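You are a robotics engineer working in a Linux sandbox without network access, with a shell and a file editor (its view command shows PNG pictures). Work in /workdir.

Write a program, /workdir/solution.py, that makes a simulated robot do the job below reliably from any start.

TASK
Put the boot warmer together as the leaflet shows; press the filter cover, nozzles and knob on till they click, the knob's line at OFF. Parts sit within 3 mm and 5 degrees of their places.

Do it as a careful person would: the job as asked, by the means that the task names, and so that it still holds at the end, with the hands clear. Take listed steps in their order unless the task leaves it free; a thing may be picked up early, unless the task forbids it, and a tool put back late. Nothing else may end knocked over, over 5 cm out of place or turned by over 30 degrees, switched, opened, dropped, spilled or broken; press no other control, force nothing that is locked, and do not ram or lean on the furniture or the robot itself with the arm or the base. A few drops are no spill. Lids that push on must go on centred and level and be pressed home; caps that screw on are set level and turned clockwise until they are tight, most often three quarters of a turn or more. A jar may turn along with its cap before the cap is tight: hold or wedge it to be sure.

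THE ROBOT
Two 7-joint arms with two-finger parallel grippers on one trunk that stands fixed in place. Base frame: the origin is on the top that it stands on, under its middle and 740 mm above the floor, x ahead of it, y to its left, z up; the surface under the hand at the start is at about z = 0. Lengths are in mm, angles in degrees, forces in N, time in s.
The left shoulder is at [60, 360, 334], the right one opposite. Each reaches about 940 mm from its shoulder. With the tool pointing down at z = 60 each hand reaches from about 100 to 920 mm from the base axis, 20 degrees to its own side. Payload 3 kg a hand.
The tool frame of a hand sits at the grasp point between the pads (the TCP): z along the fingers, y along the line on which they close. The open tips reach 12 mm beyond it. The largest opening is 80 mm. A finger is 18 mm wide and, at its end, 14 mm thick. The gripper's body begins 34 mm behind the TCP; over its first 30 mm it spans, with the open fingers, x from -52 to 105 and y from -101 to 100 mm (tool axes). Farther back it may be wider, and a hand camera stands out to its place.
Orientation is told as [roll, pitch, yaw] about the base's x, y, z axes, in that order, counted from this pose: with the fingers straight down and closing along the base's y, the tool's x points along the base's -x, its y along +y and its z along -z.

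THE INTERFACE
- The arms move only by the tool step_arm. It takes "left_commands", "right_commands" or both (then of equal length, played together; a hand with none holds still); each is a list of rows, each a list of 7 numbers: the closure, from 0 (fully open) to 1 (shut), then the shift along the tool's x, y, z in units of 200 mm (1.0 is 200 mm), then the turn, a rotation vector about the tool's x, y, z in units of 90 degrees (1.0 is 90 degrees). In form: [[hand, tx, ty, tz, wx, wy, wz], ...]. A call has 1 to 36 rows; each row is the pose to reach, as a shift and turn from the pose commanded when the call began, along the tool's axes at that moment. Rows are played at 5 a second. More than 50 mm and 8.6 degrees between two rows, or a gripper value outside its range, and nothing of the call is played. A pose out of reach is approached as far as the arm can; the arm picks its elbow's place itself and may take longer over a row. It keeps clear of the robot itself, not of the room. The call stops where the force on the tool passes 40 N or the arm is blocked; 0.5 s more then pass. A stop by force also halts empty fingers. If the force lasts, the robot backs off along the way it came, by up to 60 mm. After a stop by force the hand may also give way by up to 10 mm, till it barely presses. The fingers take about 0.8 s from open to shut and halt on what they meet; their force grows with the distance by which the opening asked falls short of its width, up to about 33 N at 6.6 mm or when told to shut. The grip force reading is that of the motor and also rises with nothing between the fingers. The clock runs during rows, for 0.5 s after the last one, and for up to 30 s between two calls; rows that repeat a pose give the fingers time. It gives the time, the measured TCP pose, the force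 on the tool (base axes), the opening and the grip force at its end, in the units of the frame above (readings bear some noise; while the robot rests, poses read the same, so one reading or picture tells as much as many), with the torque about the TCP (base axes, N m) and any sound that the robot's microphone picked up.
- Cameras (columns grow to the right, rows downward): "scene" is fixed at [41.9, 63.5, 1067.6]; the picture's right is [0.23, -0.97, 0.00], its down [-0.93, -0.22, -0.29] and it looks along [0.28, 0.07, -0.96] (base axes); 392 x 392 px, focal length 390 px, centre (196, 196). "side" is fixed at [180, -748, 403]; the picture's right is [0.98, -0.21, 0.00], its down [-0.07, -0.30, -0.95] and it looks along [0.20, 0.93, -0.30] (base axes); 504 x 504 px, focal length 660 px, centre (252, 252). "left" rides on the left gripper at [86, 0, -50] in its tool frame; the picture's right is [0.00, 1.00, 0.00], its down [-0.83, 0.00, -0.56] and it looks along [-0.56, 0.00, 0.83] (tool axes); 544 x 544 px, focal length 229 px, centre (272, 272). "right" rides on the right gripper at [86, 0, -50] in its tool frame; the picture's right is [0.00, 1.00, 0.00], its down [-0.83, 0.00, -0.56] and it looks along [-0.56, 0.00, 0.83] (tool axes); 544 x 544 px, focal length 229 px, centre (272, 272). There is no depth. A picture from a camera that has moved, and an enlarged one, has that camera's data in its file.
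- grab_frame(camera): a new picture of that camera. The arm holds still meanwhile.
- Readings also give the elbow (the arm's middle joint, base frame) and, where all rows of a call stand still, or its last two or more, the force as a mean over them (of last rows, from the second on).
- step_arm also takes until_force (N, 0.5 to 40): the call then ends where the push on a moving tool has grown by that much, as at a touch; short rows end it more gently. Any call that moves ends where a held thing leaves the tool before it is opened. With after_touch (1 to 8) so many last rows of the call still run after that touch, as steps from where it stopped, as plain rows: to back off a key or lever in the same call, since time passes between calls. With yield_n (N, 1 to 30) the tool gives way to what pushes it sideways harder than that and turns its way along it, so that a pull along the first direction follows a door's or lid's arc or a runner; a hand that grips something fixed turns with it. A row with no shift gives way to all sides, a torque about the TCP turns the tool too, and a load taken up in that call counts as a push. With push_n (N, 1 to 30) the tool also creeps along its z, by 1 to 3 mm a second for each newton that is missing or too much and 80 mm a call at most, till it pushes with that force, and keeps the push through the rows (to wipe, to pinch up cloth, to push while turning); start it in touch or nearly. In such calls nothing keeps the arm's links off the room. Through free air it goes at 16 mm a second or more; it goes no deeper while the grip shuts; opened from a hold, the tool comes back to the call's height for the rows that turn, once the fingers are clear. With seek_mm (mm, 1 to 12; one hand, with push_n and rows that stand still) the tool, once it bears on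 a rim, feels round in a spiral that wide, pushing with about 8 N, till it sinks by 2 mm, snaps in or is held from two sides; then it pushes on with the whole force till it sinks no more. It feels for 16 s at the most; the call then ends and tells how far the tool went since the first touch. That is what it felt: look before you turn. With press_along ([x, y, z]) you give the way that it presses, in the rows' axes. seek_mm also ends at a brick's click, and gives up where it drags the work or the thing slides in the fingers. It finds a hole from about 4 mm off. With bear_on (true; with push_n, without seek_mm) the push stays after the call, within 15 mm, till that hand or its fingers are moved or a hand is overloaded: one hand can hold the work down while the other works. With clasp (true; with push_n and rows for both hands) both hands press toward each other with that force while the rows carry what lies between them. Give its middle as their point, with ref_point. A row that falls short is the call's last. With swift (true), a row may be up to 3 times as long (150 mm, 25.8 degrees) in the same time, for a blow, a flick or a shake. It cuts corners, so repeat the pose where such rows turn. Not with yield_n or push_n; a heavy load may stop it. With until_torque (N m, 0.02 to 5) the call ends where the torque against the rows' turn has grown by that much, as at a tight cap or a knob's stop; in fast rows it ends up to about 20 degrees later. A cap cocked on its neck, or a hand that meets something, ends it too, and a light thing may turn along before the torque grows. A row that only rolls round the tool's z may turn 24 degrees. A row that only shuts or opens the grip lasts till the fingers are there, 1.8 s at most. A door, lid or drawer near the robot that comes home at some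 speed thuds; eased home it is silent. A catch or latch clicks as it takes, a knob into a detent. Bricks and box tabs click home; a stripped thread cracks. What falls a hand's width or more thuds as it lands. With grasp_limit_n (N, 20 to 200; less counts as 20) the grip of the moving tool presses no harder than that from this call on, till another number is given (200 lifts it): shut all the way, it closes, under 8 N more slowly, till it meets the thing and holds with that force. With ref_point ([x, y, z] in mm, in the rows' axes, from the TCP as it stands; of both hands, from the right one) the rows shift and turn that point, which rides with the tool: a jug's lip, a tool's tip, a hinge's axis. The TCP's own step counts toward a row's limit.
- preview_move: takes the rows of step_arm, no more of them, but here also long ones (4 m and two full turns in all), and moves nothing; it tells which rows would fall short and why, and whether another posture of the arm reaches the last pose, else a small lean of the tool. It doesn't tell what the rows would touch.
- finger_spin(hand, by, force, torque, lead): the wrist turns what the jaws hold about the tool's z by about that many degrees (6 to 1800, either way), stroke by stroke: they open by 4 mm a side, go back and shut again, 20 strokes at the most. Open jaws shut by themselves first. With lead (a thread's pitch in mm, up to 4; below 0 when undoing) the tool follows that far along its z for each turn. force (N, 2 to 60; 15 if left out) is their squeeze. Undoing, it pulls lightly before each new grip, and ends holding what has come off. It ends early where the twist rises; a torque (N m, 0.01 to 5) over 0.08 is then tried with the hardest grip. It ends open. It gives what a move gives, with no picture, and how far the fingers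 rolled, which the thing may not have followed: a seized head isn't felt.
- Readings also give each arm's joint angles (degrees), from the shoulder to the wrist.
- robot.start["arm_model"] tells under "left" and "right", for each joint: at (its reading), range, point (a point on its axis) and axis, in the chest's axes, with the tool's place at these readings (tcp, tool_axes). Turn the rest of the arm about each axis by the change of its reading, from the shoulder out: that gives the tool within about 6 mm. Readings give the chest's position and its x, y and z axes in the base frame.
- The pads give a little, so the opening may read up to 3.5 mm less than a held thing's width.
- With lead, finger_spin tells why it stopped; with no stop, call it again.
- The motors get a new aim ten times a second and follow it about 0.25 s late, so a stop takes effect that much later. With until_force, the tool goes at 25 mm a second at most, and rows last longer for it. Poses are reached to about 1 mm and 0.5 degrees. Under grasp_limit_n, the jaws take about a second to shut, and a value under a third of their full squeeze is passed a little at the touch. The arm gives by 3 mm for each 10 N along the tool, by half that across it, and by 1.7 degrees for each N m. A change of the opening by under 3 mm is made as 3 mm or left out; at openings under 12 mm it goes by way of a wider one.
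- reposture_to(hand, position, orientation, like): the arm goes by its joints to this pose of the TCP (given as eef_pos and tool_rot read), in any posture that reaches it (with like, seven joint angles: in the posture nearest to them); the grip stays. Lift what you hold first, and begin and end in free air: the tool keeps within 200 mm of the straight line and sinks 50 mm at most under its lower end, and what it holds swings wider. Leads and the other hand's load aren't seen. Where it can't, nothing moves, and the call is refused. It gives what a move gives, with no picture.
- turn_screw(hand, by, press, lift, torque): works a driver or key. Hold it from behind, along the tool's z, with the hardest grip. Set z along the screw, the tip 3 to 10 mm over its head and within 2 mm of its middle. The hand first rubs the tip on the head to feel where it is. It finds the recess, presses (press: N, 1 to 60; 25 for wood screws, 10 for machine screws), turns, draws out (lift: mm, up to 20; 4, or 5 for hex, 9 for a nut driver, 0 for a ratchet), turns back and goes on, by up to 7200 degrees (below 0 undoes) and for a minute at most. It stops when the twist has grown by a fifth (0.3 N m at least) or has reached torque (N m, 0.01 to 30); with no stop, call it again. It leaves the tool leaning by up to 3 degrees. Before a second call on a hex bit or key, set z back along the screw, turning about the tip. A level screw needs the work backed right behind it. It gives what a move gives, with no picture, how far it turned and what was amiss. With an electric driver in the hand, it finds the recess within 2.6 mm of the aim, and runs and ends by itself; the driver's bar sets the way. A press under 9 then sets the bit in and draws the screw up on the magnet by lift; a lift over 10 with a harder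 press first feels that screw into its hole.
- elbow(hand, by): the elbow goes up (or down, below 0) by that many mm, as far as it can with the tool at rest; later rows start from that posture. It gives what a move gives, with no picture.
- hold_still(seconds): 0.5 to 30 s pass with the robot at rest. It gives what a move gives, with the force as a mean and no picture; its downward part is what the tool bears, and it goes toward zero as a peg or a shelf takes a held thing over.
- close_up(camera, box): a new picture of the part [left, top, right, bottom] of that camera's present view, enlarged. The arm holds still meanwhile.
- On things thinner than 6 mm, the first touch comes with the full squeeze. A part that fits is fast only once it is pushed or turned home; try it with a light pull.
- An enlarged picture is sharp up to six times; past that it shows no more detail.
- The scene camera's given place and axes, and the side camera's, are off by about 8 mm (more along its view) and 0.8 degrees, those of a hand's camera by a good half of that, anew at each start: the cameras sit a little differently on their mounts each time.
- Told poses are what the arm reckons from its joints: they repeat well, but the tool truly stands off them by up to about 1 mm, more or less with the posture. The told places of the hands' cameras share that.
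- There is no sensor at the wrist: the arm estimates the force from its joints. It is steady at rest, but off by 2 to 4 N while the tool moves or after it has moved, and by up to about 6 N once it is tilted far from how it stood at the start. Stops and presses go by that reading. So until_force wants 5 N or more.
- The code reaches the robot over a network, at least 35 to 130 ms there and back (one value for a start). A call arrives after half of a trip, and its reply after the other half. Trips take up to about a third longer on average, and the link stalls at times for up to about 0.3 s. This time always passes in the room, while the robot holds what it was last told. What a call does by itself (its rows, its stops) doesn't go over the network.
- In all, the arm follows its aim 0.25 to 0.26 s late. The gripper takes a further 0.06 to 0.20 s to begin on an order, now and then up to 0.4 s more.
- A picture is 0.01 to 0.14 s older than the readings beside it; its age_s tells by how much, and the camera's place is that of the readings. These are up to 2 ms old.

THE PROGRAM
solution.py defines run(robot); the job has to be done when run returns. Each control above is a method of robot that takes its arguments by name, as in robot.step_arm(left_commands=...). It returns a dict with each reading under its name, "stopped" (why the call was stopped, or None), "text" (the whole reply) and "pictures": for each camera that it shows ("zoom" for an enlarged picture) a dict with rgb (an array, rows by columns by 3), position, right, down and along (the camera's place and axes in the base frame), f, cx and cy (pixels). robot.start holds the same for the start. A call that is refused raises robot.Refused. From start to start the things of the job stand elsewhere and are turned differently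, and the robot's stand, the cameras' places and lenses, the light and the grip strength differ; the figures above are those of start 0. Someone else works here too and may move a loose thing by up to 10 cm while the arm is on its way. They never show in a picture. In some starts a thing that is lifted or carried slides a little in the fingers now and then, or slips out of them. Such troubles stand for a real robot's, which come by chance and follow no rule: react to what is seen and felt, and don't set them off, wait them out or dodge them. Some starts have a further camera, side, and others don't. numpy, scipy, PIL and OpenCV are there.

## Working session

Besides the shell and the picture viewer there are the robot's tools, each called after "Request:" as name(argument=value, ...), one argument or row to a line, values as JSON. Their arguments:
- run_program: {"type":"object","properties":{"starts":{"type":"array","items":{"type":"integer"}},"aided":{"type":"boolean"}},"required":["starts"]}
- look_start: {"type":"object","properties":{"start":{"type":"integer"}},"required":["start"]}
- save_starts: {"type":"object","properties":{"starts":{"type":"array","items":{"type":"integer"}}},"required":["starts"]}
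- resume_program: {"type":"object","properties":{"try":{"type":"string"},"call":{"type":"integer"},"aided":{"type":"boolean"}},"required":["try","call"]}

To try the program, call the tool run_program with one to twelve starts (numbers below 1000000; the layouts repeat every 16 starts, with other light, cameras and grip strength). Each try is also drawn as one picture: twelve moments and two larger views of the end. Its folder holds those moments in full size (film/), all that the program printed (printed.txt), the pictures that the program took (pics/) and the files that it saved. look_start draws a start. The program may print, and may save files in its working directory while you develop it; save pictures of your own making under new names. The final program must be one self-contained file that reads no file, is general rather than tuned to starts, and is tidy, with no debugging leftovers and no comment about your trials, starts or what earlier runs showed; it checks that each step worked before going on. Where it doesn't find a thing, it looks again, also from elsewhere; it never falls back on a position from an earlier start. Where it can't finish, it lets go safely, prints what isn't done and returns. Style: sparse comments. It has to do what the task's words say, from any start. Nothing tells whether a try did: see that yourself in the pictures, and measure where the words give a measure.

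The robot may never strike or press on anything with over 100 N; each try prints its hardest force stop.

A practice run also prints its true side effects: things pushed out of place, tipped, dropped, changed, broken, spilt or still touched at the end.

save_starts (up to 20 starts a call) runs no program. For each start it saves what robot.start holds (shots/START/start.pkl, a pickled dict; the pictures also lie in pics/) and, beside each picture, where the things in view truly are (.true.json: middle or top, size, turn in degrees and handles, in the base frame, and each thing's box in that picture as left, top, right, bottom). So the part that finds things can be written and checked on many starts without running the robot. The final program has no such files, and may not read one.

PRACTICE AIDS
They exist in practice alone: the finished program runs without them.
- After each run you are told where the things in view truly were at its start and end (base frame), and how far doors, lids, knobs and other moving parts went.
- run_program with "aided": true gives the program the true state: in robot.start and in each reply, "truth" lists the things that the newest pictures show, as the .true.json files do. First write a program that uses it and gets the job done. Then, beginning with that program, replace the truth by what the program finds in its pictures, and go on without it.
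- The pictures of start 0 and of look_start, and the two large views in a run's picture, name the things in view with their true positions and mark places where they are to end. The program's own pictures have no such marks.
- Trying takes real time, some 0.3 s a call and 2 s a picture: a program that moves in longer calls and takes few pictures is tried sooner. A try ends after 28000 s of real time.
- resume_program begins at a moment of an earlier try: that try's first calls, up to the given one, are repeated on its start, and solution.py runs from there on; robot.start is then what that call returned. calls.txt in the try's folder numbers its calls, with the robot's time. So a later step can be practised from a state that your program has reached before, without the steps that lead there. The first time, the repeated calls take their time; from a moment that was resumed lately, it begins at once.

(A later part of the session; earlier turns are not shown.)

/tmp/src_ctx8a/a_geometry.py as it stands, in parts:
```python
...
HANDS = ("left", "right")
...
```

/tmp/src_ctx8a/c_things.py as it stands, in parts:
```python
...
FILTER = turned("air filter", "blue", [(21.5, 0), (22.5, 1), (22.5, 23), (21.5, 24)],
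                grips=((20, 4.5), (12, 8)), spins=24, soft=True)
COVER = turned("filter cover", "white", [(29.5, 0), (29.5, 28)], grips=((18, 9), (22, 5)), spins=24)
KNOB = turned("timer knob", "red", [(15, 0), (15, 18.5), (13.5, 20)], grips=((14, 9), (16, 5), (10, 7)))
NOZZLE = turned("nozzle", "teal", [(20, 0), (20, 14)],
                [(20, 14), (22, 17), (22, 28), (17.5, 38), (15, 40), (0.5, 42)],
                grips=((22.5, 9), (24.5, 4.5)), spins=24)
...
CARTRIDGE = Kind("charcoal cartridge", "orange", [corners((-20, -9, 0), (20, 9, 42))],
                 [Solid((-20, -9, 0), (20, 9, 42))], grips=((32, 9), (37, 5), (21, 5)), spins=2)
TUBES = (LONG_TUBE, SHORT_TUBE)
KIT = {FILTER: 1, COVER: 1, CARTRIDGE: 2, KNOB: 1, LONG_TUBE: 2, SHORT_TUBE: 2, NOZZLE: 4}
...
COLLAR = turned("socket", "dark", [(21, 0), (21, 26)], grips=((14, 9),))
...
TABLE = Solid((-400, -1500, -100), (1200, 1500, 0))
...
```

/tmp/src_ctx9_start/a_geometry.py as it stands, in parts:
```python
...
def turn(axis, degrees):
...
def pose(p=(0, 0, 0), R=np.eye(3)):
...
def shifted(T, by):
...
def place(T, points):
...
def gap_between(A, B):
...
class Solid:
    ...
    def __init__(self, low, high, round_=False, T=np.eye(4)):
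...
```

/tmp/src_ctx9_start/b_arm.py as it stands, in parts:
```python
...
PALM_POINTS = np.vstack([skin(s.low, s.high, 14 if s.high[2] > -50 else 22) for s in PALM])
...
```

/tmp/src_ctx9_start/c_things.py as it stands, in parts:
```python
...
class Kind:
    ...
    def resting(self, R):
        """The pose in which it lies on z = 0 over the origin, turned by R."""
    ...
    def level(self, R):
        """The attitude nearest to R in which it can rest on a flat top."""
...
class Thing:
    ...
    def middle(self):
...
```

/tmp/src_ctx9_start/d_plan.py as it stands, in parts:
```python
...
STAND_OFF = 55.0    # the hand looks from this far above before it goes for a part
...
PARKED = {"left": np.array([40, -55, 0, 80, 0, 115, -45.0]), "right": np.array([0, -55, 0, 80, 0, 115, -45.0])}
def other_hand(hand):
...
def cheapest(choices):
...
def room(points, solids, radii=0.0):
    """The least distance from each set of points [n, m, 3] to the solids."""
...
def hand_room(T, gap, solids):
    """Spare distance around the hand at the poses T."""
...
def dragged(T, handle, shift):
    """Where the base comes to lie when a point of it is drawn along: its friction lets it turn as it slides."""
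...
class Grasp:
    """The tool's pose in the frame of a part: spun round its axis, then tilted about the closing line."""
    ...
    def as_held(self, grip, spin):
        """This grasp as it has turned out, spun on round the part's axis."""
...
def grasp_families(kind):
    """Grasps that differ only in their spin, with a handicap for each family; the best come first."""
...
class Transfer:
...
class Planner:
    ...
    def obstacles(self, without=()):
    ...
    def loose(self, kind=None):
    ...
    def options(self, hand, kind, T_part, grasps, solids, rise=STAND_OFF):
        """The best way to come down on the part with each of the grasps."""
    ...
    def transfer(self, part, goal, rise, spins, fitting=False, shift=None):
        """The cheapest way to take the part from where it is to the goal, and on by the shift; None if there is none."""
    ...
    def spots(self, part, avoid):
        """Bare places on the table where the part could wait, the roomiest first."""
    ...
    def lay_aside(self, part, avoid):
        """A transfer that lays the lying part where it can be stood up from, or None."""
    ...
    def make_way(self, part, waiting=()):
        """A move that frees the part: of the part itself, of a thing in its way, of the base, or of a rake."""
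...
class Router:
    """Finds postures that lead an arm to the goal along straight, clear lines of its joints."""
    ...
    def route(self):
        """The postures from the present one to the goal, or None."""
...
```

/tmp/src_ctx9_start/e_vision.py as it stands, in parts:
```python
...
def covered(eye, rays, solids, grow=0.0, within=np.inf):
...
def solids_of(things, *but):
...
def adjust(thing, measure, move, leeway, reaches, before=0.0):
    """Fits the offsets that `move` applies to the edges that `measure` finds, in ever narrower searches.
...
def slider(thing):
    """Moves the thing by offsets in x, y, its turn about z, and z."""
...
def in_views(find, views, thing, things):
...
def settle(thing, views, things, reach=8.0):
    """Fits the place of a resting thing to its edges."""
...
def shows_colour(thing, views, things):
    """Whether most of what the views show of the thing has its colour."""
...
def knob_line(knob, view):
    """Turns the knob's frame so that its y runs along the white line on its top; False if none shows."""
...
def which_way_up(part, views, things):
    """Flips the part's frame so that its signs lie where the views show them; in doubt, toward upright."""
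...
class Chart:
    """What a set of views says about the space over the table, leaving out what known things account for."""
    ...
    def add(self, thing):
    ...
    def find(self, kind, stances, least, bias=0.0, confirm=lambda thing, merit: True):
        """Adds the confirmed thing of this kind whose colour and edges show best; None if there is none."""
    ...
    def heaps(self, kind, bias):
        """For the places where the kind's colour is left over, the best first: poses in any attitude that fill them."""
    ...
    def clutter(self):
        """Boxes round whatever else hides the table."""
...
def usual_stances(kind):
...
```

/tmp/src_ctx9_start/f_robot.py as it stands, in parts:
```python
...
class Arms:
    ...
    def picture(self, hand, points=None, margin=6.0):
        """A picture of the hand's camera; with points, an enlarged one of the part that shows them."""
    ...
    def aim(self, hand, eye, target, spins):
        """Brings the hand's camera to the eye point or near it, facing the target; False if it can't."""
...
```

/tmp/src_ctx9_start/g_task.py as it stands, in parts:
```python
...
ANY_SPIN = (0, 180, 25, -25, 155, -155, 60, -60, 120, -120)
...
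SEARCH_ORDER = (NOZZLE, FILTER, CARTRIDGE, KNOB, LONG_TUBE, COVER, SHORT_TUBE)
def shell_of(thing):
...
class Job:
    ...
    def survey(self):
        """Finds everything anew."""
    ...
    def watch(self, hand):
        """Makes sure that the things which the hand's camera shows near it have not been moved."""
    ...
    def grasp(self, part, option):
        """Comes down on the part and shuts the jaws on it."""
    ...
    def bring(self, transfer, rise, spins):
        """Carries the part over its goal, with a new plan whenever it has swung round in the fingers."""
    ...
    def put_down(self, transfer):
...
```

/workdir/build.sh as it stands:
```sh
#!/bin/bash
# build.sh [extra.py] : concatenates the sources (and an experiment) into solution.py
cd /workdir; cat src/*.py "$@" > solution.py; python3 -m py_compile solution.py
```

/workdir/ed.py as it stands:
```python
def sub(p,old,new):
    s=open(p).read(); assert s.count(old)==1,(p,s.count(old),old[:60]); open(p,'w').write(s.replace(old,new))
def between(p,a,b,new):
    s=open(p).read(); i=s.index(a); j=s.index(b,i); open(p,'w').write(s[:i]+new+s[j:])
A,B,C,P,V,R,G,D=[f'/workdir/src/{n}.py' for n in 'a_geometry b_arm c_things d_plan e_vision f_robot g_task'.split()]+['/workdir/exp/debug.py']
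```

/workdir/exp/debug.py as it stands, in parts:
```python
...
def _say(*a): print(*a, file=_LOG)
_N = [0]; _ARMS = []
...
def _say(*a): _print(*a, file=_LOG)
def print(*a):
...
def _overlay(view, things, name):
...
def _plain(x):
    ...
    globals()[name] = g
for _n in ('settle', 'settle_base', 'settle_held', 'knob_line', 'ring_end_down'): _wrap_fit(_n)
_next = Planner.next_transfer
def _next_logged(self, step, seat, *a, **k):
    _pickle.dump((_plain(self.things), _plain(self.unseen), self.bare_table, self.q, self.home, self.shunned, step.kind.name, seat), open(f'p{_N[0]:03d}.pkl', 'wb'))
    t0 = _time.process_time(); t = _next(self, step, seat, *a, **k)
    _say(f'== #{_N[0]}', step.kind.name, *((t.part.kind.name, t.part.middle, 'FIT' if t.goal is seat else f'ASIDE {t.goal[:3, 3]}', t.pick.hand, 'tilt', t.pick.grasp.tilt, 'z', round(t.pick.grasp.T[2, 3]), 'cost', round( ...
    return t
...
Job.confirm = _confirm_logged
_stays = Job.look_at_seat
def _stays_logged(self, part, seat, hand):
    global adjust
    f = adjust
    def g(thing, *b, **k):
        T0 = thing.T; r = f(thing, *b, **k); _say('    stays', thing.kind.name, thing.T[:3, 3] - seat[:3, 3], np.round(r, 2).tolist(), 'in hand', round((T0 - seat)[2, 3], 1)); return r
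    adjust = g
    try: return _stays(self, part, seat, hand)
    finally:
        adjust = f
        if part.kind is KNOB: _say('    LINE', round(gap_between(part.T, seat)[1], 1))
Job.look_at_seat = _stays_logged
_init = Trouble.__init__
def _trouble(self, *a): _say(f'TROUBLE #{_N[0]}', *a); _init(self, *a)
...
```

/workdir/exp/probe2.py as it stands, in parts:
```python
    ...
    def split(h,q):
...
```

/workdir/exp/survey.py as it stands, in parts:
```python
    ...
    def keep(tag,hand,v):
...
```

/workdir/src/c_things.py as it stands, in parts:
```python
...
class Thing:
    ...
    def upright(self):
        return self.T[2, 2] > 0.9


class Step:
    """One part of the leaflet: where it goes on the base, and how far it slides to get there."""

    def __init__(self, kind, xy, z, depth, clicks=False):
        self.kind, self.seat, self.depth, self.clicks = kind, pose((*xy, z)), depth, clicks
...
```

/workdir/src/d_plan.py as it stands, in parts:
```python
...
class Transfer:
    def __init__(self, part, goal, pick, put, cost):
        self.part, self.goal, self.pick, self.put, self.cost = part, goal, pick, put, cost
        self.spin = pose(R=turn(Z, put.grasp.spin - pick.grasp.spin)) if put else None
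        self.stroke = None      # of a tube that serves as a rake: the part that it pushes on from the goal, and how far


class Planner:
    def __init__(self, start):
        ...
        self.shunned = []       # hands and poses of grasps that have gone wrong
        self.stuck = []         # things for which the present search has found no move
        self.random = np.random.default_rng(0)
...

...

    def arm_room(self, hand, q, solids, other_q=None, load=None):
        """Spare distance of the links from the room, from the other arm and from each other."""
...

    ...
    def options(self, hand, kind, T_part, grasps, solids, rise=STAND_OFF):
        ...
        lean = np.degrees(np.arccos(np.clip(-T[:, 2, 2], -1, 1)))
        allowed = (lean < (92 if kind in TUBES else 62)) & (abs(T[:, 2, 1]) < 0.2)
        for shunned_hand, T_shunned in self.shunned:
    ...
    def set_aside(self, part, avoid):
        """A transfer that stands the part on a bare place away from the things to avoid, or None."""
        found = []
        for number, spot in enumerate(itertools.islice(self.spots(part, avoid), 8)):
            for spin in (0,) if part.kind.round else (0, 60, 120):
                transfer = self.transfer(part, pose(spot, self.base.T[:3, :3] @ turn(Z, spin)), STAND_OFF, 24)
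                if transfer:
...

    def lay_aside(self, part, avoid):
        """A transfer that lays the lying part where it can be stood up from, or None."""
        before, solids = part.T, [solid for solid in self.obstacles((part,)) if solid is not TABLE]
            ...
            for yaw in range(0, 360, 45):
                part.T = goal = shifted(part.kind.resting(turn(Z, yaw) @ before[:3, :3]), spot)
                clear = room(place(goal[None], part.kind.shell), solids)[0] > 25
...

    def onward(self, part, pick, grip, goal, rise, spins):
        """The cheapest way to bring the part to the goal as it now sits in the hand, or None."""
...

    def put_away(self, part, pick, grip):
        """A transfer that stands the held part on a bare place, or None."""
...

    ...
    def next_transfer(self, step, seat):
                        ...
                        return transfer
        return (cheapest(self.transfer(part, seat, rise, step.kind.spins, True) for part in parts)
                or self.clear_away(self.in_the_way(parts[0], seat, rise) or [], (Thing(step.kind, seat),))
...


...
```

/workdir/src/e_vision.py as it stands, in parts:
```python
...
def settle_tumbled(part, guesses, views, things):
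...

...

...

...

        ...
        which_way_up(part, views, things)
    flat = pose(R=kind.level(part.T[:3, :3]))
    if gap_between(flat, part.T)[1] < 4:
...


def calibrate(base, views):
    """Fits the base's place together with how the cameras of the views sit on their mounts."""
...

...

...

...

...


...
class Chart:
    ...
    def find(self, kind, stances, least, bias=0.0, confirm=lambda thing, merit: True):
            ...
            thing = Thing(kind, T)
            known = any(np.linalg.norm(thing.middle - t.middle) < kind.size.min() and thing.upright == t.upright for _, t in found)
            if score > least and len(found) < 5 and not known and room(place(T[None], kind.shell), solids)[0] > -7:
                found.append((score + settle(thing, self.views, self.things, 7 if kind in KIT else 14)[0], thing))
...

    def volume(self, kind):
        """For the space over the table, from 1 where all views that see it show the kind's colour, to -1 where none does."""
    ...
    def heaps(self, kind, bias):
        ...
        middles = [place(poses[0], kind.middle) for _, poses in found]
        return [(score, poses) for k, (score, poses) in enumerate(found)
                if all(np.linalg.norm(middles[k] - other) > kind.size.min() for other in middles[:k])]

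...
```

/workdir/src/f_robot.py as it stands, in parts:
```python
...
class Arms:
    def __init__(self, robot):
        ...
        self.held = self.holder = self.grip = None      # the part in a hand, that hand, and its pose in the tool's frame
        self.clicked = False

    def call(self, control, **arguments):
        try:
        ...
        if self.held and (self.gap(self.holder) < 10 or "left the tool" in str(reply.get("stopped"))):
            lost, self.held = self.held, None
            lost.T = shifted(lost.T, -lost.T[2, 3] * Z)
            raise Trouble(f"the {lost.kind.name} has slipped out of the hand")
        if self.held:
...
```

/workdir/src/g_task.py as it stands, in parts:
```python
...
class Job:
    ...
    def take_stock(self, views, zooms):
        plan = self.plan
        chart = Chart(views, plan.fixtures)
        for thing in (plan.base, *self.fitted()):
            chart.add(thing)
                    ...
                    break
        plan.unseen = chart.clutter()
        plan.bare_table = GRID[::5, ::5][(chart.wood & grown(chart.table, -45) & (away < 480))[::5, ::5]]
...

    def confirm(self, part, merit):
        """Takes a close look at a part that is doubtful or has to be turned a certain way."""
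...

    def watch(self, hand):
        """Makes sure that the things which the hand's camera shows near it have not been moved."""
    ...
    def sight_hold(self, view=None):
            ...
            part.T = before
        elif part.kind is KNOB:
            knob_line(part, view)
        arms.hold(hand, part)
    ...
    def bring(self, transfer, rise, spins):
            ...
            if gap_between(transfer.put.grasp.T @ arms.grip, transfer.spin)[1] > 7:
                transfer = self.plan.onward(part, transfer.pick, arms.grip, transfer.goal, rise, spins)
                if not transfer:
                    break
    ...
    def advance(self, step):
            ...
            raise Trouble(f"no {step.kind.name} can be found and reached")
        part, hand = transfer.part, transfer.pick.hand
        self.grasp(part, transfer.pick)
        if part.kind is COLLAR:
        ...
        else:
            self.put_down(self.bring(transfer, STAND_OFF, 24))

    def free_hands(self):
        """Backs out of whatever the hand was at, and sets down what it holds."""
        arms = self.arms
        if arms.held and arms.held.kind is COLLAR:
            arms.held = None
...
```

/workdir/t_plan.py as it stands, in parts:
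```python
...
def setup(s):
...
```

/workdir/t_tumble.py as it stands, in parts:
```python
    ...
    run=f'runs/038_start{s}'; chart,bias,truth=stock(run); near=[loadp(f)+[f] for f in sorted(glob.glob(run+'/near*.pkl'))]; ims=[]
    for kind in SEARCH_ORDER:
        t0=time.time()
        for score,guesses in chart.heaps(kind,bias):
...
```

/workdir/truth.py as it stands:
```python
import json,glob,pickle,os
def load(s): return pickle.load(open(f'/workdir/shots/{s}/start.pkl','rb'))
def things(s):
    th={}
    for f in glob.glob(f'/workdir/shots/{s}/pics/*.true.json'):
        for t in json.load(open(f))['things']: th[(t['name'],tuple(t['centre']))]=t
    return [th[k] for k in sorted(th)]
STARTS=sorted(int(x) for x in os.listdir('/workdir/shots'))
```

```bash
cd /workdir && python3 - <<'E'
from ed import *
# vision
between(V,'''    flat = pose(R=kind.level(part.T[:3, :3]))''','''def calibrate''','''    free, flat = part.T, kind.resting(kind.level(part.T[:3, :3]))
    if gap_between(flat, free)[1] < 15:
        lift = part.middle - place(flat, kind.middle)[0]
        part.T = shifted(flat, lift * (1, 1, lift[2] > 4))
        leeway = (2, 2, 5, 2)[:3 + (lift[2] > 4)]
        if adjust(part, in_views(all_edges, views, part, things), slider(part), leeway, (4, 2, 1.2, 0.8))[0] < share - 0.1:
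            part.T = free
    return share


''')
sub(V,'''            known = any(np.linalg.norm(thing.middle - t.middle) < kind.size.min() and thing.upright == t.upright for _, t in found)
''','''            known = any(np.linalg.norm(thing.middle - t.middle) < min(kind.size.min(), 32) and thing.upright == t.upright
                        for _, t in found)
''')
sub(V,'''    def volume(self, kind):''','''    def keep(self, thing):
        """Adds a thing that was found before if the views still show it there."""
        if (room(thing.middle[None, None], solids_of(self.things))[0] > 0
                and settle(thing, self.views, self.things, 3)[0] > 0.5 and shows_colour(thing, self.views, self.things)):
            self.add(thing)

    def lacks(self, kind):
        return sum(thing.kind is kind for thing in self.things) < KIT[kind]

    def volume(self, kind):''')
# robot
sub(R,'''        self.clicked = False

    def call''','''        self.clicked = False

    def call''')
sub(R,'''            lost, self.held = self.held, None
            lost.T = shifted(lost.T, -lost.T[2, 3] * Z)
''','''            lost, self.held = self.held, None
            self.plan.forget(lost)
''')
# planner
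sub(P,'''        self.stuck = [] ''','''        self.upset = False      # whether anything has fallen, so that parts may lie in any attitude
        self.stuck = [] ''')
sub(P,'''    def arm_room(self''','''    def forget(self, fallen):
        self.things, self.upset = [thing for thing in self.things if thing is not fallen], True

    def arm_room(self''')
sub(P,'''    def __init__(self, part, goal, pick, put, cost):
        self.part, self.goal, self.pick, self.put, self.cost = part, goal, pick, put, cost
        self.spin = pose(R=turn(Z, put.grasp.spin - pick.grasp.spin)) if put else None
''','''    def __init__(self, part, goal, pick, put, cost, tip=np.eye(4)):
        self.part, self.goal, self.pick, self.put, self.cost = part, goal, pick, put, cost
        self.tip = tip          # of a part that is being turned over: how it leans at the goal when it is let go
        self.spin = pose(R=turn(Z, put.grasp.spin - pick.grasp.spin)) @ tip if put else None
''')
sub(P,'''(abs(T[:, 2, 1]) < 0.2)''','''(abs(T[:, 2, 1]) < (0.2 if kind.round else 0.72))''')
sub(P,'''        """A transfer that stands the part on a bare place away from the things to avoid, or None."""
        found = []
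''','''        """A transfer that stands the part on a bare place away from the things to avoid, or None."""
        if part.tumbled:
            return self.turn_over(part, avoid)
        found = []
''')
sub(P,'''part.kind.resting(turn(Z, yaw) @ before[:3, :3])''','''part.kind.resting(turn(Z, yaw) @ part.kind.level(before[:3, :3]))''')
sub(P,'''    def lay_aside(self, part, avoid):
        """A transfer that lays the lying part where it can be stood up from, or None."""''','''    def lay_aside(self, part, avoid):
        """A transfer that lays the lying tube where it can be stood up from, or None."""''')
between(P,'''    def onward(self''','''    def put_away''','''    def turn_over(self, part, avoid):
        """A transfer that brings the part as far toward upright as a hand can: let go, it falls the last bit."""
        kind, solids = part.kind, self.obstacles((part,))
        picks = [cheapest(self.options(hand, kind, part.T, grasps, solids)) for _, grasps in grasp_families(kind) for hand in HANDS]
        picks = sorted(filter(None, picks), key=lambda pick: pick.cost)
        for stance, spot in itertools.product((0, 90, 180), itertools.islice(self.spots(part, avoid), 4)):
            best = None
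            for short, pick in itertools.product((0, 0.25, 0.45, 0.65), picks):
                line = pick.grasp.T[:3, 1]
                toppling = np.degrees(np.arctan2(abs(np.cross(Z, line)) @ kind.size, kind.height))
                angle = stance + short * (90 - toppling if stance == 90 else toppling)
                handicap = pick.cost + 12 * short - 0.7 * pick.grasp.grip[1]
                if not best or handicap + 2 < best.cost:
                    tip = kind.resting(turn(line, -np.copysign(angle, pick.grasp.tilt)))
                    if transfer := self.onward(part, pick, np.linalg.inv(pick.grasp.T), pose(spot), STAND_OFF, 24, tip):
                        transfer.cost += handicap
                        best = cheapest([best, transfer])
            if best:
                return best
        return None

    def onward(self, part, pick, grip, goal, rise, spins, tip=np.eye(4)):
        """The cheapest way to bring the part to the goal as it now sits in the hand, or None."""
        grasps = [pick.grasp.as_held(grip @ np.linalg.inv(tip), spin) for spin in range(0, 360, 360 // spins)]
        puts = self.options(pick.hand, part.kind, goal, grasps, self.obstacles((part,)), rise)
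        return cheapest(Transfer(part, goal, pick, put, put.cost, tip) for put in puts)

''')
sub(P,'''        return (cheapest(self.transfer(part, seat, rise, step.kind.spins, True) for part in parts)''','''        return (cheapest(self.transfer(part, seat, rise, step.kind.spins, True) for part in parts if not part.tumbled)''')
sub(C,'''        return self.T[2, 2] > 0.9
''','''        return self.T[2, 2] > 0.9

    @property
    def tumbled(self):
        """Whether it has to be turned over before a hand can fit it."""
        return not self.upright and self.kind not in TUBES
''')
# task
between(G,'''        chart = Chart(views, plan.fixtures)
        for thing in (plan.base''','''        for thing in (plan.base''','''        chart, known = Chart(views, plan.fixtures), plan.loose() if plan.upset else []
''')
between(G,'''        for kind in SEARCH_ORDER:
            for _ in range(KIT''','''        plan.unseen = chart.clutter()''','''        for part in known:
            if chart.lacks(part.kind):
                chart.keep(part)

        def as_laid_out(kind):
            return chart.find(kind, usual_stances(kind), 0.1, bias, self.confirm)

        def fallen(kind):
            part = next(filter(None, (self.inspect(kind, guesses) for guesses in chart.heaps(kind, bias)[:3])), None)
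            if part:
                chart.add(part)
            return part

        for search, kind in itertools.product((fallen, as_laid_out) if plan.upset else (as_laid_out, fallen), SEARCH_ORDER):
            while chart.lacks(kind) and search(kind):
                pass
''')
between(G,'''    def confirm(self, part, merit):''','''    def watch(self''','''    def close_look(self, part, eye, margin=6.0):
        """An enlarged picture of the part from the eye point, or None if no hand gets there."""
        for hand in sorted(HANDS, key=lambda h: abs(np.linalg.norm(part.middle - self.plan.chains[h].shoulder) - 450)):
            if self.arms.aim(hand, eye, part.middle, ANY_SPIN):
                return self.arms.picture(hand, shell_of(part), margin)
        return None

    def confirm(self, part, merit):
        """Takes a close look at a part that is doubtful or has to be turned a certain way."""
        if merit > 1.1 and part.upright and part.kind is not KNOB:
            return True
        view = self.close_look(part, part.middle * (1, 1, 0) + 380 * Z)
        if not view:
            return merit > 0.9
        share, _ = settle(part, [view], self.plan.things)
        if part.kind is KNOB:
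            return knob_line(part, view)
        if not part.upright:
            which_way_up(part, [view], self.plan.things)
        return share + merit / 2 > 0.9

    def inspect(self, kind, guesses):
        """Looks from three sides at what may be a fallen part; returns the part if it is one."""
        part, things = Thing(kind, guesses[0]), self.plan.things
        eyes = part.middle * (1, 1, 0) + turn(Z, np.array([180, 60, 300, 120, 240, 0])) @ (240, 0, 370)
        shell = place(part.T, kind.shell)
        eyes = sorted(eyes, key=lambda eye: covered(eye, shell - eye, solids_of(things), -2, 1).mean() > 0.4)
        views = list(itertools.islice(filter(None, (self.close_look(part, eye, 18) for eye in eyes)), 3))
        if not views or settle_tumbled(part, guesses, views, things) < 0.5 or not shows_colour(part, views, things):
            return None
        if kind is KNOB and part.upright and not any(knob_line(part, view) for view in views):
            return None
        self.plan.upset = True
        return part

''')
sub(V,'''        return [(score, poses) for k, (score, poses) in enumerate(found)
''','''        return [poses for k, (_, poses) in enumerate(found)
''')
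sub(G,'''            if part.kind is KNOB:
                knob_line(part, view)
        T = part.T @ grasp.T''','''            if part.kind is KNOB and part.upright:
                knob_line(part, view)
        T = part.T @ grasp.T''')
sub(G,'''        elif part.kind is KNOB:
            knob_line(part, view)''','''        elif part.kind is KNOB and part.upright:
            knob_line(part, view)''')
sub(G,'''transfer.goal, rise, spins)
                if not transfer''','''transfer.goal, rise, spins, transfer.tip)
                if not transfer''')
sub(G,'''        part, hand = transfer.part, transfer.pick.hand
        self.grasp(part, transfer.pick)''','''        part, tumbled = transfer.part, transfer.part.tumbled
        self.grasp(part, transfer.pick)''')
sub(G,'''        else:
            self.put_down(self.bring(transfer, STAND_OFF, 24))
''','''        else:
            self.put_down(self.bring(transfer, STAND_OFF, 24))
            if tumbled:
                self.plan.forget(part)
                self.survey()
''')
# debug
sub(D,"'knob_line', 'ring_end_down')","'knob_line', 'which_way_up')")
sub(D,'''_stays = Job.look_at_seat''','''_tumbled = settle_tumbled
def settle_tumbled(part, guesses, views, things):
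    _pickle.dump((_plain(part), guesses, _plain(views), _plain(things)), open(f'ins{_N[0]:03d}.pkl', 'wb'))
    m = part.middle; r = _tumbled(part, guesses, views, things)
    _say(f'  INSPECT #{_N[0]}', part.kind.name, m, '->', part.middle, 'tilt', round(np.degrees(np.arccos(part.T[2, 2].clip(-1, 1)))), 'share', round(r, 2), len(views), 'views', shows_colour(part, views, things))
    _overlay(views[0], [part], 'inspect')
    return r
_stays = Job.look_at_seat''')
sub(D,'''f'ASIDE {t.goal[:3, 3]}',''','''f'ASIDE {t.goal[:3, 3]} tip {np.degrees(np.arccos(t.tip[2, 2].clip(-1, 1))):.0f}',''')
E
./build.sh exp/debug.py && cat dev.py | head -30
cat > t_turn.py <<'E'
from t_plan import *
def lean(T): return np.degrees(np.arccos(np.clip(-T[2,2],-1,1)))*(1 if T[2,0]>0 else -1)
P,base=setup(int(sys.argv[1])); rng=np.random.default_rng(int(sys.argv[1]))
for kind,axis,ang in [(CARTRIDGE,X,90),(CARTRIDGE,Y,90),(CARTRIDGE,Y,180),(KNOB,X,90),(KNOB,X,180),(COVER,X,90),(COVER,X,180),(NOZZLE,X,90),(NOZZLE,X,170),(FILTER,X,90)]:
    part=P.loose(kind)[0]; keep=part.T
    part.T=shifted(kind.resting(turn(Z,rng.uniform(0,360))@turn(axis,ang)),part.middle*(1,1,0))
    t0=time.time(); t=P.turn_over(part,())
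    if t:
        end=t.goal@t.spin
        assert abs(end@t.pick.grasp.T-t.goal@t.put.grasp.T).max()<1e-6
        print(kind.name,ang,axis.argmax(),part.middle.round(),t.pick.hand,'grip',t.pick.grasp.grip,'w',round(t.pick.grasp.width),'tilt',t.pick.grasp.tilt,'leans %.0f %.0f'%(lean(part.T@t.pick.grasp.T),lean(end@t.pick.grasp.T)),'end %.0f'%np.degrees(np.arccos(end[2,2].clip(-1,1))),'cost %.0f'%t.cost,'%.1f s'%(time.time()-t0),flush=True)
    else: print(kind.name,ang,part.middle.round(),'NONE',flush=True)
    part.T=keep
E
export OMP_NUM_THREADS=1; python3 t_turn.py 0
```

```text
import glob,sys,time
from truth import *
exec(compile(''.join(open(f).read() for f in sorted(glob.glob('/workdir/src/*.py'))),'src','exec'))
np.set_printoptions(precision=1,suppress=True,linewidth=200)
RED_GEAR = turned('small gear', 'red', [(16, 0), (16, 10), (6, 20)]); YELLOW_GEAR = turned('large gear', 'yellow', [(24, 0), (24, 10)], [(7, 10), (7, 46)])
NAMES={k.name:k for k in (FILTER,COVER,KNOB,NOZZLE,LONG_TUBE,SHORT_TUBE,CARTRIDGE,BASE,BOARD,LEAFLET,RED_GEAR,YELLOW_GEAR)}
def true_things(s):
    out=[]; seen=[]
    for ss in STARTS:
        if ss%16!=s%16: continue
        for t in things(ss):
            if t['name'] not in NAMES or any(n==t['name'] and np.linalg.norm(np.subtract(c,t['centre']))<9 for n,c in seen): continue
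            seen.append((t['name'],t['centre']))
            k=NAMES[t['name']]; c=np.array(t['centre']); R=turn(Z,t['yaw'])
            if t['tilt']==90: R=R@turn(Y,90); T=pose(c-R@k.middle,R)
            elif k is LEAFLET: T=pose([*(c-R@[0,96,0])[:2],0],R)
            elif k is BASE: T=pose([*(c-R@[0,1.5,0])[:2],0],R)
            else: T=pose([*c[:2],t['foot_top_z'][0]],R)
            out.append(Thing(k,T))
    return out
charcoal cartridge 90 [233. 304.   9.] NONE
charcoal cartridge 90 [233. 304.  20.] NONE
charcoal cartridge 180 1 [233. 304.  21.] right grip (21, 1) w 18 tilt 180 leans -0 60 end 120 cost 25 0.7 s
timer knob 90 0 [282. -69.  15.] left grip (16, 5) w 30 tilt 75 leans -15 50 end 25 cost 14 1.5 s
timer knob 180 0 [282. -69.  10.] left grip (10, 2) w 30 tilt -135 leans 45 -32 end 103 cost 16 2.5 s
filter cover 90 0 [188.  94.  30.] right grip (18, 9) w 59 tilt 75 leans -15 33 end 42 cost 10 2.3 s
filter cover 180 0 [188.  94.  14.] right grip (14, 2) w 59 tilt 150 leans -30 43 end 107 cost 18 2.8 s
nozzle 90 0 [ 339. -199.   22.] left grip (22.5, 9) w 44 tilt -45 leans 45 -33 end 12 cost 8 2.3 s
nozzle 170 0 [ 339. -199.   21.] left grip (22.5, 9) w 44 tilt 165 leans -5 47 end 118 cost 7 4.7 s
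air filter 90 0 [169. 231.  23.] right grip (20, 4.5) w 45 tilt -60 leans 30 -32 end 28 cost 24 1.6 s
```

```bash
cd /workdir && export OMP_NUM_THREADS=1; cat > /tmp/x.py <<'E'
import sys; sys.path.insert(0,'/workdir')
from t_plan import *
def lean(T): return np.degrees(np.arccos(np.clip(-T[2,2],-1,1)))*(1 if T[2,0]>0 else -1)
# pure geometry: range of leans over the table per grip & stance
for kind,axis,ang in [(CARTRIDGE,X,90),(CARTRIDGE,Y,90),(CARTRIDGE,X,0),(CARTRIDGE,X,15),(CARTRIDGE,Y,0),(CARTRIDGE,Y,28),(CARTRIDGE,X,180),(CARTRIDGE,Y,180)]:
    T0=kind.resting(turn(axis,ang))
    for grip in kind.grips:
        ok=[]
        for spin in ((90,270) if axis is X else (0,180)):
          for tilt in np.arange(-180,180,2.5):
            g=Grasp(kind,grip,spin,tilt); T=T0@g.T
            if abs(lean(T))<70 and hand_room(T[None],g.gap,[TABLE])[0]>0 and room(place(g.T[None],PALM_POINTS),kind.solids)[0]>4: ok.append((tilt,round(lean(T))))
        print(kind.name,axis.argmax(),ang,grip,(min(l for _,l in ok),max(l for _,l in ok)) if ok else None, 'min |tilt|',min((abs(t),t) for t,_ in ok) if ok else None,'max',max((abs(t),t) for t,_ in ok) if ok else None)
E
python3 /tmp/x.py
```

```text
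charcoal cartridge 0 90 (32, 9) None min |tilt| None max None
charcoal cartridge 0 90 (37, 5) (-18, 18) min |tilt| (np.float64(72.5), np.float64(-72.5)) max (np.float64(107.5), np.float64(107.5))
charcoal cartridge 0 90 (21, 5) (-18, 18) min |tilt| (np.float64(72.5), np.float64(-72.5)) max (np.float64(107.5), np.float64(107.5))
charcoal cartridge 0 90 (21, 1) (-28, 48) min |tilt| (np.float64(42.5), np.float64(-42.5)) max (np.float64(137.5), np.float64(137.5))
charcoal cartridge 1 90 (32, 9) (-30, 52) min |tilt| (np.float64(37.5), np.float64(-37.5)) max (np.float64(122.5), np.float64(122.5))
charcoal cartridge 1 90 (37, 5) (-33, 55) min |tilt| (np.float64(35.0), np.float64(-35.0)) max (np.float64(127.5), np.float64(127.5))
charcoal cartridge 1 90 (21, 5) (-33, 55) min |tilt| (np.float64(35.0), np.float64(-35.0)) max (np.float64(145.0), np.float64(145.0))
charcoal cartridge 1 90 (21, 1) (-33, 55) min |tilt| (np.float64(35.0), np.float64(-35.0)) max (np.float64(145.0), np.float64(145.0))
charcoal cartridge 0 0 (32, 9) (-35, 63) min |tilt| (np.float64(0.0), np.float64(0.0)) max (np.float64(62.5), np.float64(62.5))
charcoal cartridge 0 0 (37, 5) (-40, 68) min |tilt| (np.float64(0.0), np.float64(0.0)) max (np.float64(67.5), np.float64(67.5))
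charcoal cartridge 0 0 (21, 5) (-32, 55) min |tilt| (np.float64(0.0), np.float64(0.0)) max (np.float64(55.0), np.float64(55.0))
charcoal cartridge 0 0 (21, 1) (-35, 58) min |tilt| (np.float64(0.0), np.float64(0.0)) max (np.float64(57.5), np.float64(57.5))
charcoal cartridge 0 15 (32, 9) (-38, 63) min |tilt| (np.float64(0.0), np.float64(0.0)) max (np.float64(77.5), np.float64(77.5))
charcoal cartridge 0 15 (37, 5) (-40, 68) min |tilt| (np.float64(0.0), np.float64(0.0)) max (np.float64(82.5), np.float64(82.5))
charcoal cartridge 0 15 (21, 5) (-33, 55) min |tilt| (np.float64(0.0), np.float64(0.0)) max (np.float64(70.0), np.float64(70.0))
charcoal cartridge 0 15 (21, 1) (-35, 58) min |tilt| (np.float64(0.0), np.float64(0.0)) max (np.float64(72.5), np.float64(72.5))
charcoal cartridge 1 0 (32, 9) (-35, 63) min |tilt| (np.float64(0.0), np.float64(0.0)) max (np.float64(62.5), np.float64(62.5))
charcoal cartridge 1 0 (37, 5) (-40, 68) min |tilt| (np.float64(0.0), np.float64(0.0)) max (np.float64(67.5), np.float64(67.5))
charcoal cartridge 1 0 (21, 5) (-32, 55) min |tilt| (np.float64(0.0), np.float64(0.0)) max (np.float64(55.0), np.float64(55.0))
charcoal cartridge 1 0 (21, 1) (-35, 58) min |tilt| (np.float64(0.0), np.float64(0.0)) max (np.float64(57.5), np.float64(57.5))
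charcoal cartridge 1 28 (32, 9) (-40, 68) min |tilt| (np.float64(0.0), np.float64(0.0)) max (np.float64(95.0), np.float64(95.0))
charcoal cartridge 1 28 (37, 5) (-43, 70) min |tilt| (np.float64(0.0), np.float64(0.0)) max (np.float64(97.5), np.float64(97.5))
charcoal cartridge 1 28 (21, 5) (-37, 60) min |tilt| (np.float64(0.0), np.float64(0.0)) max (np.float64(87.5), np.float64(87.5))
charcoal cartridge 1 28 (21, 1) (-38, 63) min |tilt| (np.float64(0.0), np.float64(0.0)) max (np.float64(90.0), np.float64(90.0))
charcoal cartridge 0 180 (32, 9) None min |tilt| None max None
charcoal cartridge 0 180 (37, 5) None min |tilt| None max None
charcoal cartridge 0 180 (21, 5) (-32, 55) min |tilt| (np.float64(125.0), np.float64(-125.0)) max (np.float64(180.0), np.float64(-180.0))
charcoal cartridge 0 180 (21, 1) (-35, 57) min |tilt| (np.float64(122.5), np.float64(-122.5)) max (np.float64(180.0), np.float64(-180.0))
charcoal cartridge 1 180 (32, 9) None min |tilt| None max None
charcoal cartridge 1 180 (37, 5) None min |tilt| None max None
charcoal cartridge 1 180 (21, 5) (-32, 55) min |tilt| (np.float64(125.0), np.float64(-125.0)) max (np.float64(180.0), np.float64(-180.0))
charcoal cartridge 1 180 (21, 1) (-35, 57) min |tilt| (np.float64(122.5), np.float64(-122.5)) max (np.float64(180.0), np.float64(-180.0))
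```

```bash
cd /workdir && export OMP_NUM_THREADS=1; cat > t_turn.py <<'E'
from t_plan import *
def lean(T): return np.degrees(np.arccos(np.clip(-T[2,2],-1,1)))*(1 if T[2,0]>0 else -1)
def short(k): return k.name.split()[-1][:4]
CASES=[(CARTRIDGE,X,90),(CARTRIDGE,X,90),(CARTRIDGE,Y,90),(CARTRIDGE,Y,180),(KNOB,X,90),(KNOB,X,180),(COVER,X,90),(COVER,X,180),(NOZZLE,X,90),(FILTER,X,90)]
for s in map(int,sys.argv[1:]):
  rng=np.random.default_rng(s)
  for kind,axis,ang in CASES:
    P,base=setup(s); part=P.loose(kind)[0]
    while True:
        p=P.bare_table[rng.integers(len(P.bare_table))]
        part.T=shifted(kind.resting(turn(Z,rng.uniform(0,360))@turn(axis,ang)),p)
        if np.linalg.norm(p-base.T[:3,3])<380 and p[0]<500 and room(place(part.T[None],kind.shell),[x for x in P.obstacles((part,)) if x is not TABLE])[0]>2: break
    line=f'{s} {short(kind)} {ang}{"xy"[axis.argmax()]} {(part.middle-base.T[:3,3]*Y)[:2].round()}: '; t0=time.time()
    for n in range(10):
        if not part.tumbled: line+='UP'; break
        P.stuck=[]; t=P.make_way(part)
        if not t: line+='NONE'; break
        h=t.pick.hand; P.q[other_hand(h)]=PARKED[other_hand(h)]
        a=Router(P,h,t.pick.q_above,t.pick.grasp.gap).route(); P.q[h]=t.pick.q_above
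        if t.part.kind is COLLAR:
            base.T=dragged(base.T,t.part.T[:3,3],t.goal[:3,3]-t.part.T[:3,3]); line+='SLIDE | '; continue
        b=Router(P,h,t.put.q_above,t.pick.grasp.width,t.part,np.linalg.inv(t.pick.grasp.T)).route(); P.q[h]=t.put.q_above
        end=t.goal@t.spin; bad='' if a and b else ' NOROUTE'
        if t.stroke: t.stroke[0].T=shifted(t.stroke[0].T,t.stroke[1]); line+='RAKE'+bad+' | '; continue
        if t.part is not part: t.part.T=end; line+=f'move {short(t.part.kind)}{bad} | '; continue
        line+=f"{h[0]} {t.pick.grasp.grip} w{t.pick.grasp.width:.0f} leans {lean(part.T@t.pick.grasp.T):.0f},{lean(end@t.pick.grasp.T):.0f} end {np.degrees(np.arccos(end[2,2].clip(-1,1))):.0f} c{t.cost:.0f}{bad} | "
        R=kind.level(end[:3,:3]); part.T=shifted(kind.resting(R),place(end,kind.middle)[0]*(1,1,0))
    print(line,'%.0f s'%(time.time()-t0),flush=True)
E
(python3 t_turn.py 0 2 4 > /tmp/a.txt 2>&1 & python3 t_turn.py 1 3 5 > /tmp/b.txt 2>&1; wait); cat /tmp/a.txt /tmp/b.txt
```

```text
Still running in the background as job /tmp/bash_jobs.1000/5a5ef08a959e (pid 13089).
```

```bash
cat /tmp/a.txt /tmp/b.txt
```

```text
0 cart 90x [100. -80.]: move cove | r (21, 1) w40 leans 45,28 end 107 c13 | r (21, 5) w40 leans 15,15 end 90 c-1 | r (21, 5) w40 leans 15,15 end 90 c-1 | r (21, 5) w40 leans 15,15 end 90 c-1 | r (21, 5) w40 leans 15,15 end 90 c-1 | r (21, 5) w40 leans 15,15 end 90 c-1 | r (21, 5) w40 leans 15,15 end 90 c-1 | r (21, 5) w40 leans 15,15 end 90 c-1 | r (21, 5) w40 leans 15,15 end 90 c-1 |  20 s
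0 cart 90x [ 400. -320.]: l (37, 5) w40 leans -0,-0 end 90 c3 | l (37, 5) w40 leans -15,60 end 15 c22 | UP 4 s
0 cart 90y [180. 140.]: move tube | SLIDE | move filt | r (21, 1) w18 leans 45,33 end 102 c15 | r (21, 5) w18 leans -0,62 end 28 c23 | UP 22 s
0 cart 180y [ 140. -280.]: r (21, 5) w40 leans 45,-28 end 107 c6 | l (37, 5) w40 leans -15,60 end 15 c20 | UP 5 s
0 knob 90x [ 260. -340.]: l (16, 5) w30 leans 45,-31 end 14 c14 | UP 3 s
0 knob 180x [ 160. -140.]: l (10, 2) w30 leans -15,53 end 112 c12 | l (10, 7) w30 leans -15,38 end 37 c9 | UP 7 s
0 cove 90x [ 120. -180.]: r (18, 9) w59 leans 45,45 end 90 c1 | l (18, 9) w59 leans 15,-33 end 42 c12 | UP 4 s
0 cove 180x [ 140. -220.]: l (14, 2) w59 leans -30,60 end 90 c9 | l (18, 9) w59 leans -0,45 end 45 c6 | UP 7 s
0 nozz 90x [ 280. -360.]: r (22.5, 9) w44 leans 45,-33 end 12 c4 | UP 2 s
0 filt 90x [ 200. -120.]: l (12, 8) w45 leans -0,50 end 40 c11 | UP 1 s
2 cart 90x [ 240. -360.]: l (37, 5) w40 leans -15,60 end 15 c19 | UP 2 s
2 cart 90x [ 340. -260.]: r (21, 5) w40 leans -0,-0 end 90 c2 | l (37, 5) w40 leans -15,60 end 15 c18 | UP 3 s
2 cart 90y [140. -40.]: r (32, 9) w18 leans -15,47 end 28 c8 | UP 2 s
2 cart 180y [200. -80.]: r (21, 5) w18 leans 30,-30 end 120 c13 | l (32, 9) w18 leans -0,62 end 28 c16 | UP 3 s
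2 knob 90x [200. 300.]: l (10, 7) w30 leans 30,30 end 90 c3 | l (14, 9) w30 leans 30,30 end 90 c-1 | l (14, 9) w30 leans 30,30 end 90 c-1 | l (14, 9) w30 leans 30,30 end 90 c-1 | l (14, 9) w30 leans 30,30 end 90 c-1 | l (14, 9) w30 leans 30,30 end 90 c-1 | l (14, 9) w30 leans 30,30 end 90 c-1 | l (14, 9) w30 leans 30,30 end 90 c-1 | l (14, 9) w30 leans 30,30 end 90 c-1 | l (14, 9) w30 leans 30,30 end 90 c-1 |  26 s
2 knob 180x [ 440. -340.]: l (10, 7) w30 leans -0,-0 end 180 c-1 | l (10, 2) w30 leans 45,-29 end 106 c12 | l (14, 9) w30 leans -0,48 end 42 c11 | UP 10 s
2 cove 90x [200. -60.]: r (18, 9) w59 leans 15,-33 end 42 c8 | UP 2 s
2 cove 180x [ 440. -340.]: l (14, 2) w59 leans -30,60 end 90 c12 | l (18, 9) w59 leans -15,44 end 31 c5 | UP 5 s
2 nozz 90x [ 280. -300.]: l (22.5, 9) w44 leans -0,60 end 30 c7 | UP 2 s
2 filt 90x [220. 340.]: l (12, 8) w45 leans 45,45 end 90 c1 | l (12, 8) w45 leans 30,30 end 90 c-0 | l (12, 8) w45 leans -15,47 end 28 c22 | UP 6 s
4 cart 90x [ 140. -280.]: l (21, 1) w40 leans 45,-35 end 10 c14 | UP 2 s
4 cart 90x [200. 280.]: move tube | move tube | l (21, 1) w40 leans 30,30 end 90 c7 | l (21, 1) w40 leans 30,13 end 107 c8 | l (21, 5) w40 leans 15,15 end 90 c2 | l (37, 5) w40 leans -0,-0 end 90 c-2 | l (37, 5) w40 leans -15,60 end 15 c13 | UP 31 s
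4 cart 90y [280. 320.]: l (21, 5) w18 leans -30,-30 end 90 c11 | r (21, 5) w18 leans -0,62 end 28 c11 | UP 7 s
4 cart 180y [ 380. -360.]: l (21, 5) w40 leans 45,-28 end 107 c6 | l (21, 5) w40 leans -15,-15 end 90 c4 | l (21, 5) w40 leans 0,-0 end 90 c-3 | l (21, 5) w40 leans 0,-0 end 90 c-3 | l (21, 5) w40 leans 0,-0 end 90 c-3 | l (21, 5) w40 leans 0,-0 end 90 c-3 | l (21, 5) w40 leans 0,-0 end 90 c-3 | l (21, 5) w40 leans 0,-0 end 90 c-3 | l (21, 5) w40 leans 0,-0 end 90 c-3 | l (21, 5) w40 leans 0,-0 end 90 c-3 |  21 s
4 knob 90x [280. 200.]: NONE 6 s
4 knob 180x [ 380. -340.]: l (10, 2) w30 leans 15,15 end 180 c2 | l (10, 2) w30 leans 45,-32 end 103 c14 | r (14, 9) w30 leans -0,50 end 40 c11 | UP 10 s
4 cove 90x [200. 220.]: move tube | move cart | move tube | move tube | move tube | l (18, 9) w59 leans 45,45 end 90 c9 | l (18, 9) w59 leans 45,45 end 90 c0 | l (18, 9) w59 leans 45,45 end 90 c0 | l (18, 9) w59 leans 45,45 end 90 c0 | l (18, 9) w59 leans 45,45 end 90 c0 |  75 s
4 cove 180x [ 200. -300.]: l (14, 2) w59 leans 45,-39 end 96 c15 | r (18, 9) w59 leans -0,61 end 29 c6 | UP 9 s
4 nozz 90x [120. 280.]: RAKE | l (22.5, 9) w44 leans -15,54 end 21 c16 | UP 22 s
4 filt 90x [ 260. -240.]: l (20, 4.5) w45 leans 45,-30 end 15 c13 | UP 1 s
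1 cart 90x [ 240. -120.]: SLIDE | r (21, 5) w40 leans -0,-0 end 90 c0 | l (37, 5) w40 leans -15,60 end 15 c20 | UP 7 s
1 cart 90x [260. 280.]: move tube | move tube | r (37, 5) w40 leans -0,-0 end 90 c7 | r (37, 5) w40 leans -15,60 end 15 c12 | UP 21 s
1 cart 90y [ 160. -140.]: r (32, 9) w18 leans -15,47 end 28 c12 | UP 3 s
1 cart 180y [200. -40.]: r (21, 5) w40 leans 15,-32 end 133 c10 | r (21, 5) w40 leans 0,-0 end 90 c0 | r (21, 5) w40 leans 0,-0 end 90 c-1 | r (21, 5) w40 leans 0,-0 end 90 c0 | r (21, 5) w40 leans 0,-0 end 90 c-0 | r (21, 5) w40 leans 0,-0 end 90 c-0 | r (21, 5) w40 leans 0,-0 end 90 c-0 | r (21, 5) w40 leans 0,-0 end 90 c-0 | r (21, 5) w40 leans 0,-0 end 90 c-0 | r (21, 5) w40 leans 0,-0 end 90 c-0 |  21 s
1 knob 90x [120. 100.]: r (14, 9) w30 leans -15,-15 end 90 c8 | r (10, 7) w30 leans 15,23 end 98 c9 | l (14, 9) w30 leans 30,-23 end 37 c11 | UP 11 s
1 knob 180x [240.  20.]: r (10, 2) w30 leans -15,53 end 112 c25 | l (16, 5) w30 leans -30,35 end 25 c10 | UP 6 s
1 cove 90x [240. -40.]: SLIDE | l (18, 9) w59 leans 60,-30 end 0 c6 | UP 5 s
1 cove 180x [280. 300.]: move tube | l (14, 2) w59 leans -15,-33 end 162 c38 | r (14, 2) w59 leans -30,48 end 102 c25 | l (18, 9) w59 leans 15,-29 end 46 c11 | l (18, 9) w59 leans 15,-29 end 46 c6 | l (18, 9) w59 leans -15,43 end 32 c7 | UP 25 s
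1 nozz 90x [120. 100.]: RAKE | r (22.5, 9) w44 leans -15,45 end 30 c23 | UP 19 s
1 filt 90x [200. 200.]: move tube | r (20, 4.5) w45 leans -15,35 end 40 c23 | UP 11 s
3 cart 90x [440.   0.]: move cart | r (21, 1) w40 leans 30,30 end 90 c12 | r (21, 1) w40 leans 45,-35 end 10 c11 | UP 5 s
3 cart 90x [ 120. -280.]: l (37, 5) w40 leans -0,-0 end 90 c-2 | r (37, 5) w40 leans -15,60 end 15 c11 | UP 7 s
3 cart 90y [ 200. -300.]: move nozz | l (32, 9) w18 leans 45,-34 end 11 c5 | UP 5 s
3 cart 180y [ 300. -340.]: l (21, 5) w40 leans 15,-32 end 133 c12 | l (21, 5) w40 leans -15,-15 end 90 c-1 | r (37, 5) w40 leans -15,60 end 15 c11 | UP 7 s
3 knob 90x [220. 100.]: move filt | move tube | move cart | move cart | move cove | move tube | move tube | move tube | move tube | move tube |  75 s
3 knob 180x [440.  80.]: move cart | r (10, 2) w30 leans 30,30 end 180 c7 | r (10, 2) w30 leans 45,-32 end 103 c10 | r (10, 7) w30 leans -0,50 end 40 c10 | UP 13 s
3 cove 90x [460. -80.]: move tube | SLIDE | l (14, 2) w59 leans 15,15 end 90 c7 | l (18, 9) w59 leans -0,61 end 29 c4 | UP 14 s
3 cove 180x [180. 240.]: move tube | move cart | move tube | move tube | RAKE | l (14, 2) w59 leans -30,60 end 90 c9 | l (18, 9) w59 leans 45,45 end 90 c14 | r (22, 5) w59 leans 15,59 end 46 c20 | l (18, 9) w59 leans -30,14 end 46 c9 | l (18, 9) w59 leans 15,-29 end 46 c9 |  199 s
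3 nozz 90x [260. 280.]: move tube | move tube | RAKE | r (22.5, 9) w44 leans -30,39 end 21 c20 | UP 83 s
3 filt 90x [220. 160.]: move cart | SLIDE | move tube | l (12, 8) w45 leans 45,-30 end 15 c15 | UP 10 s
```

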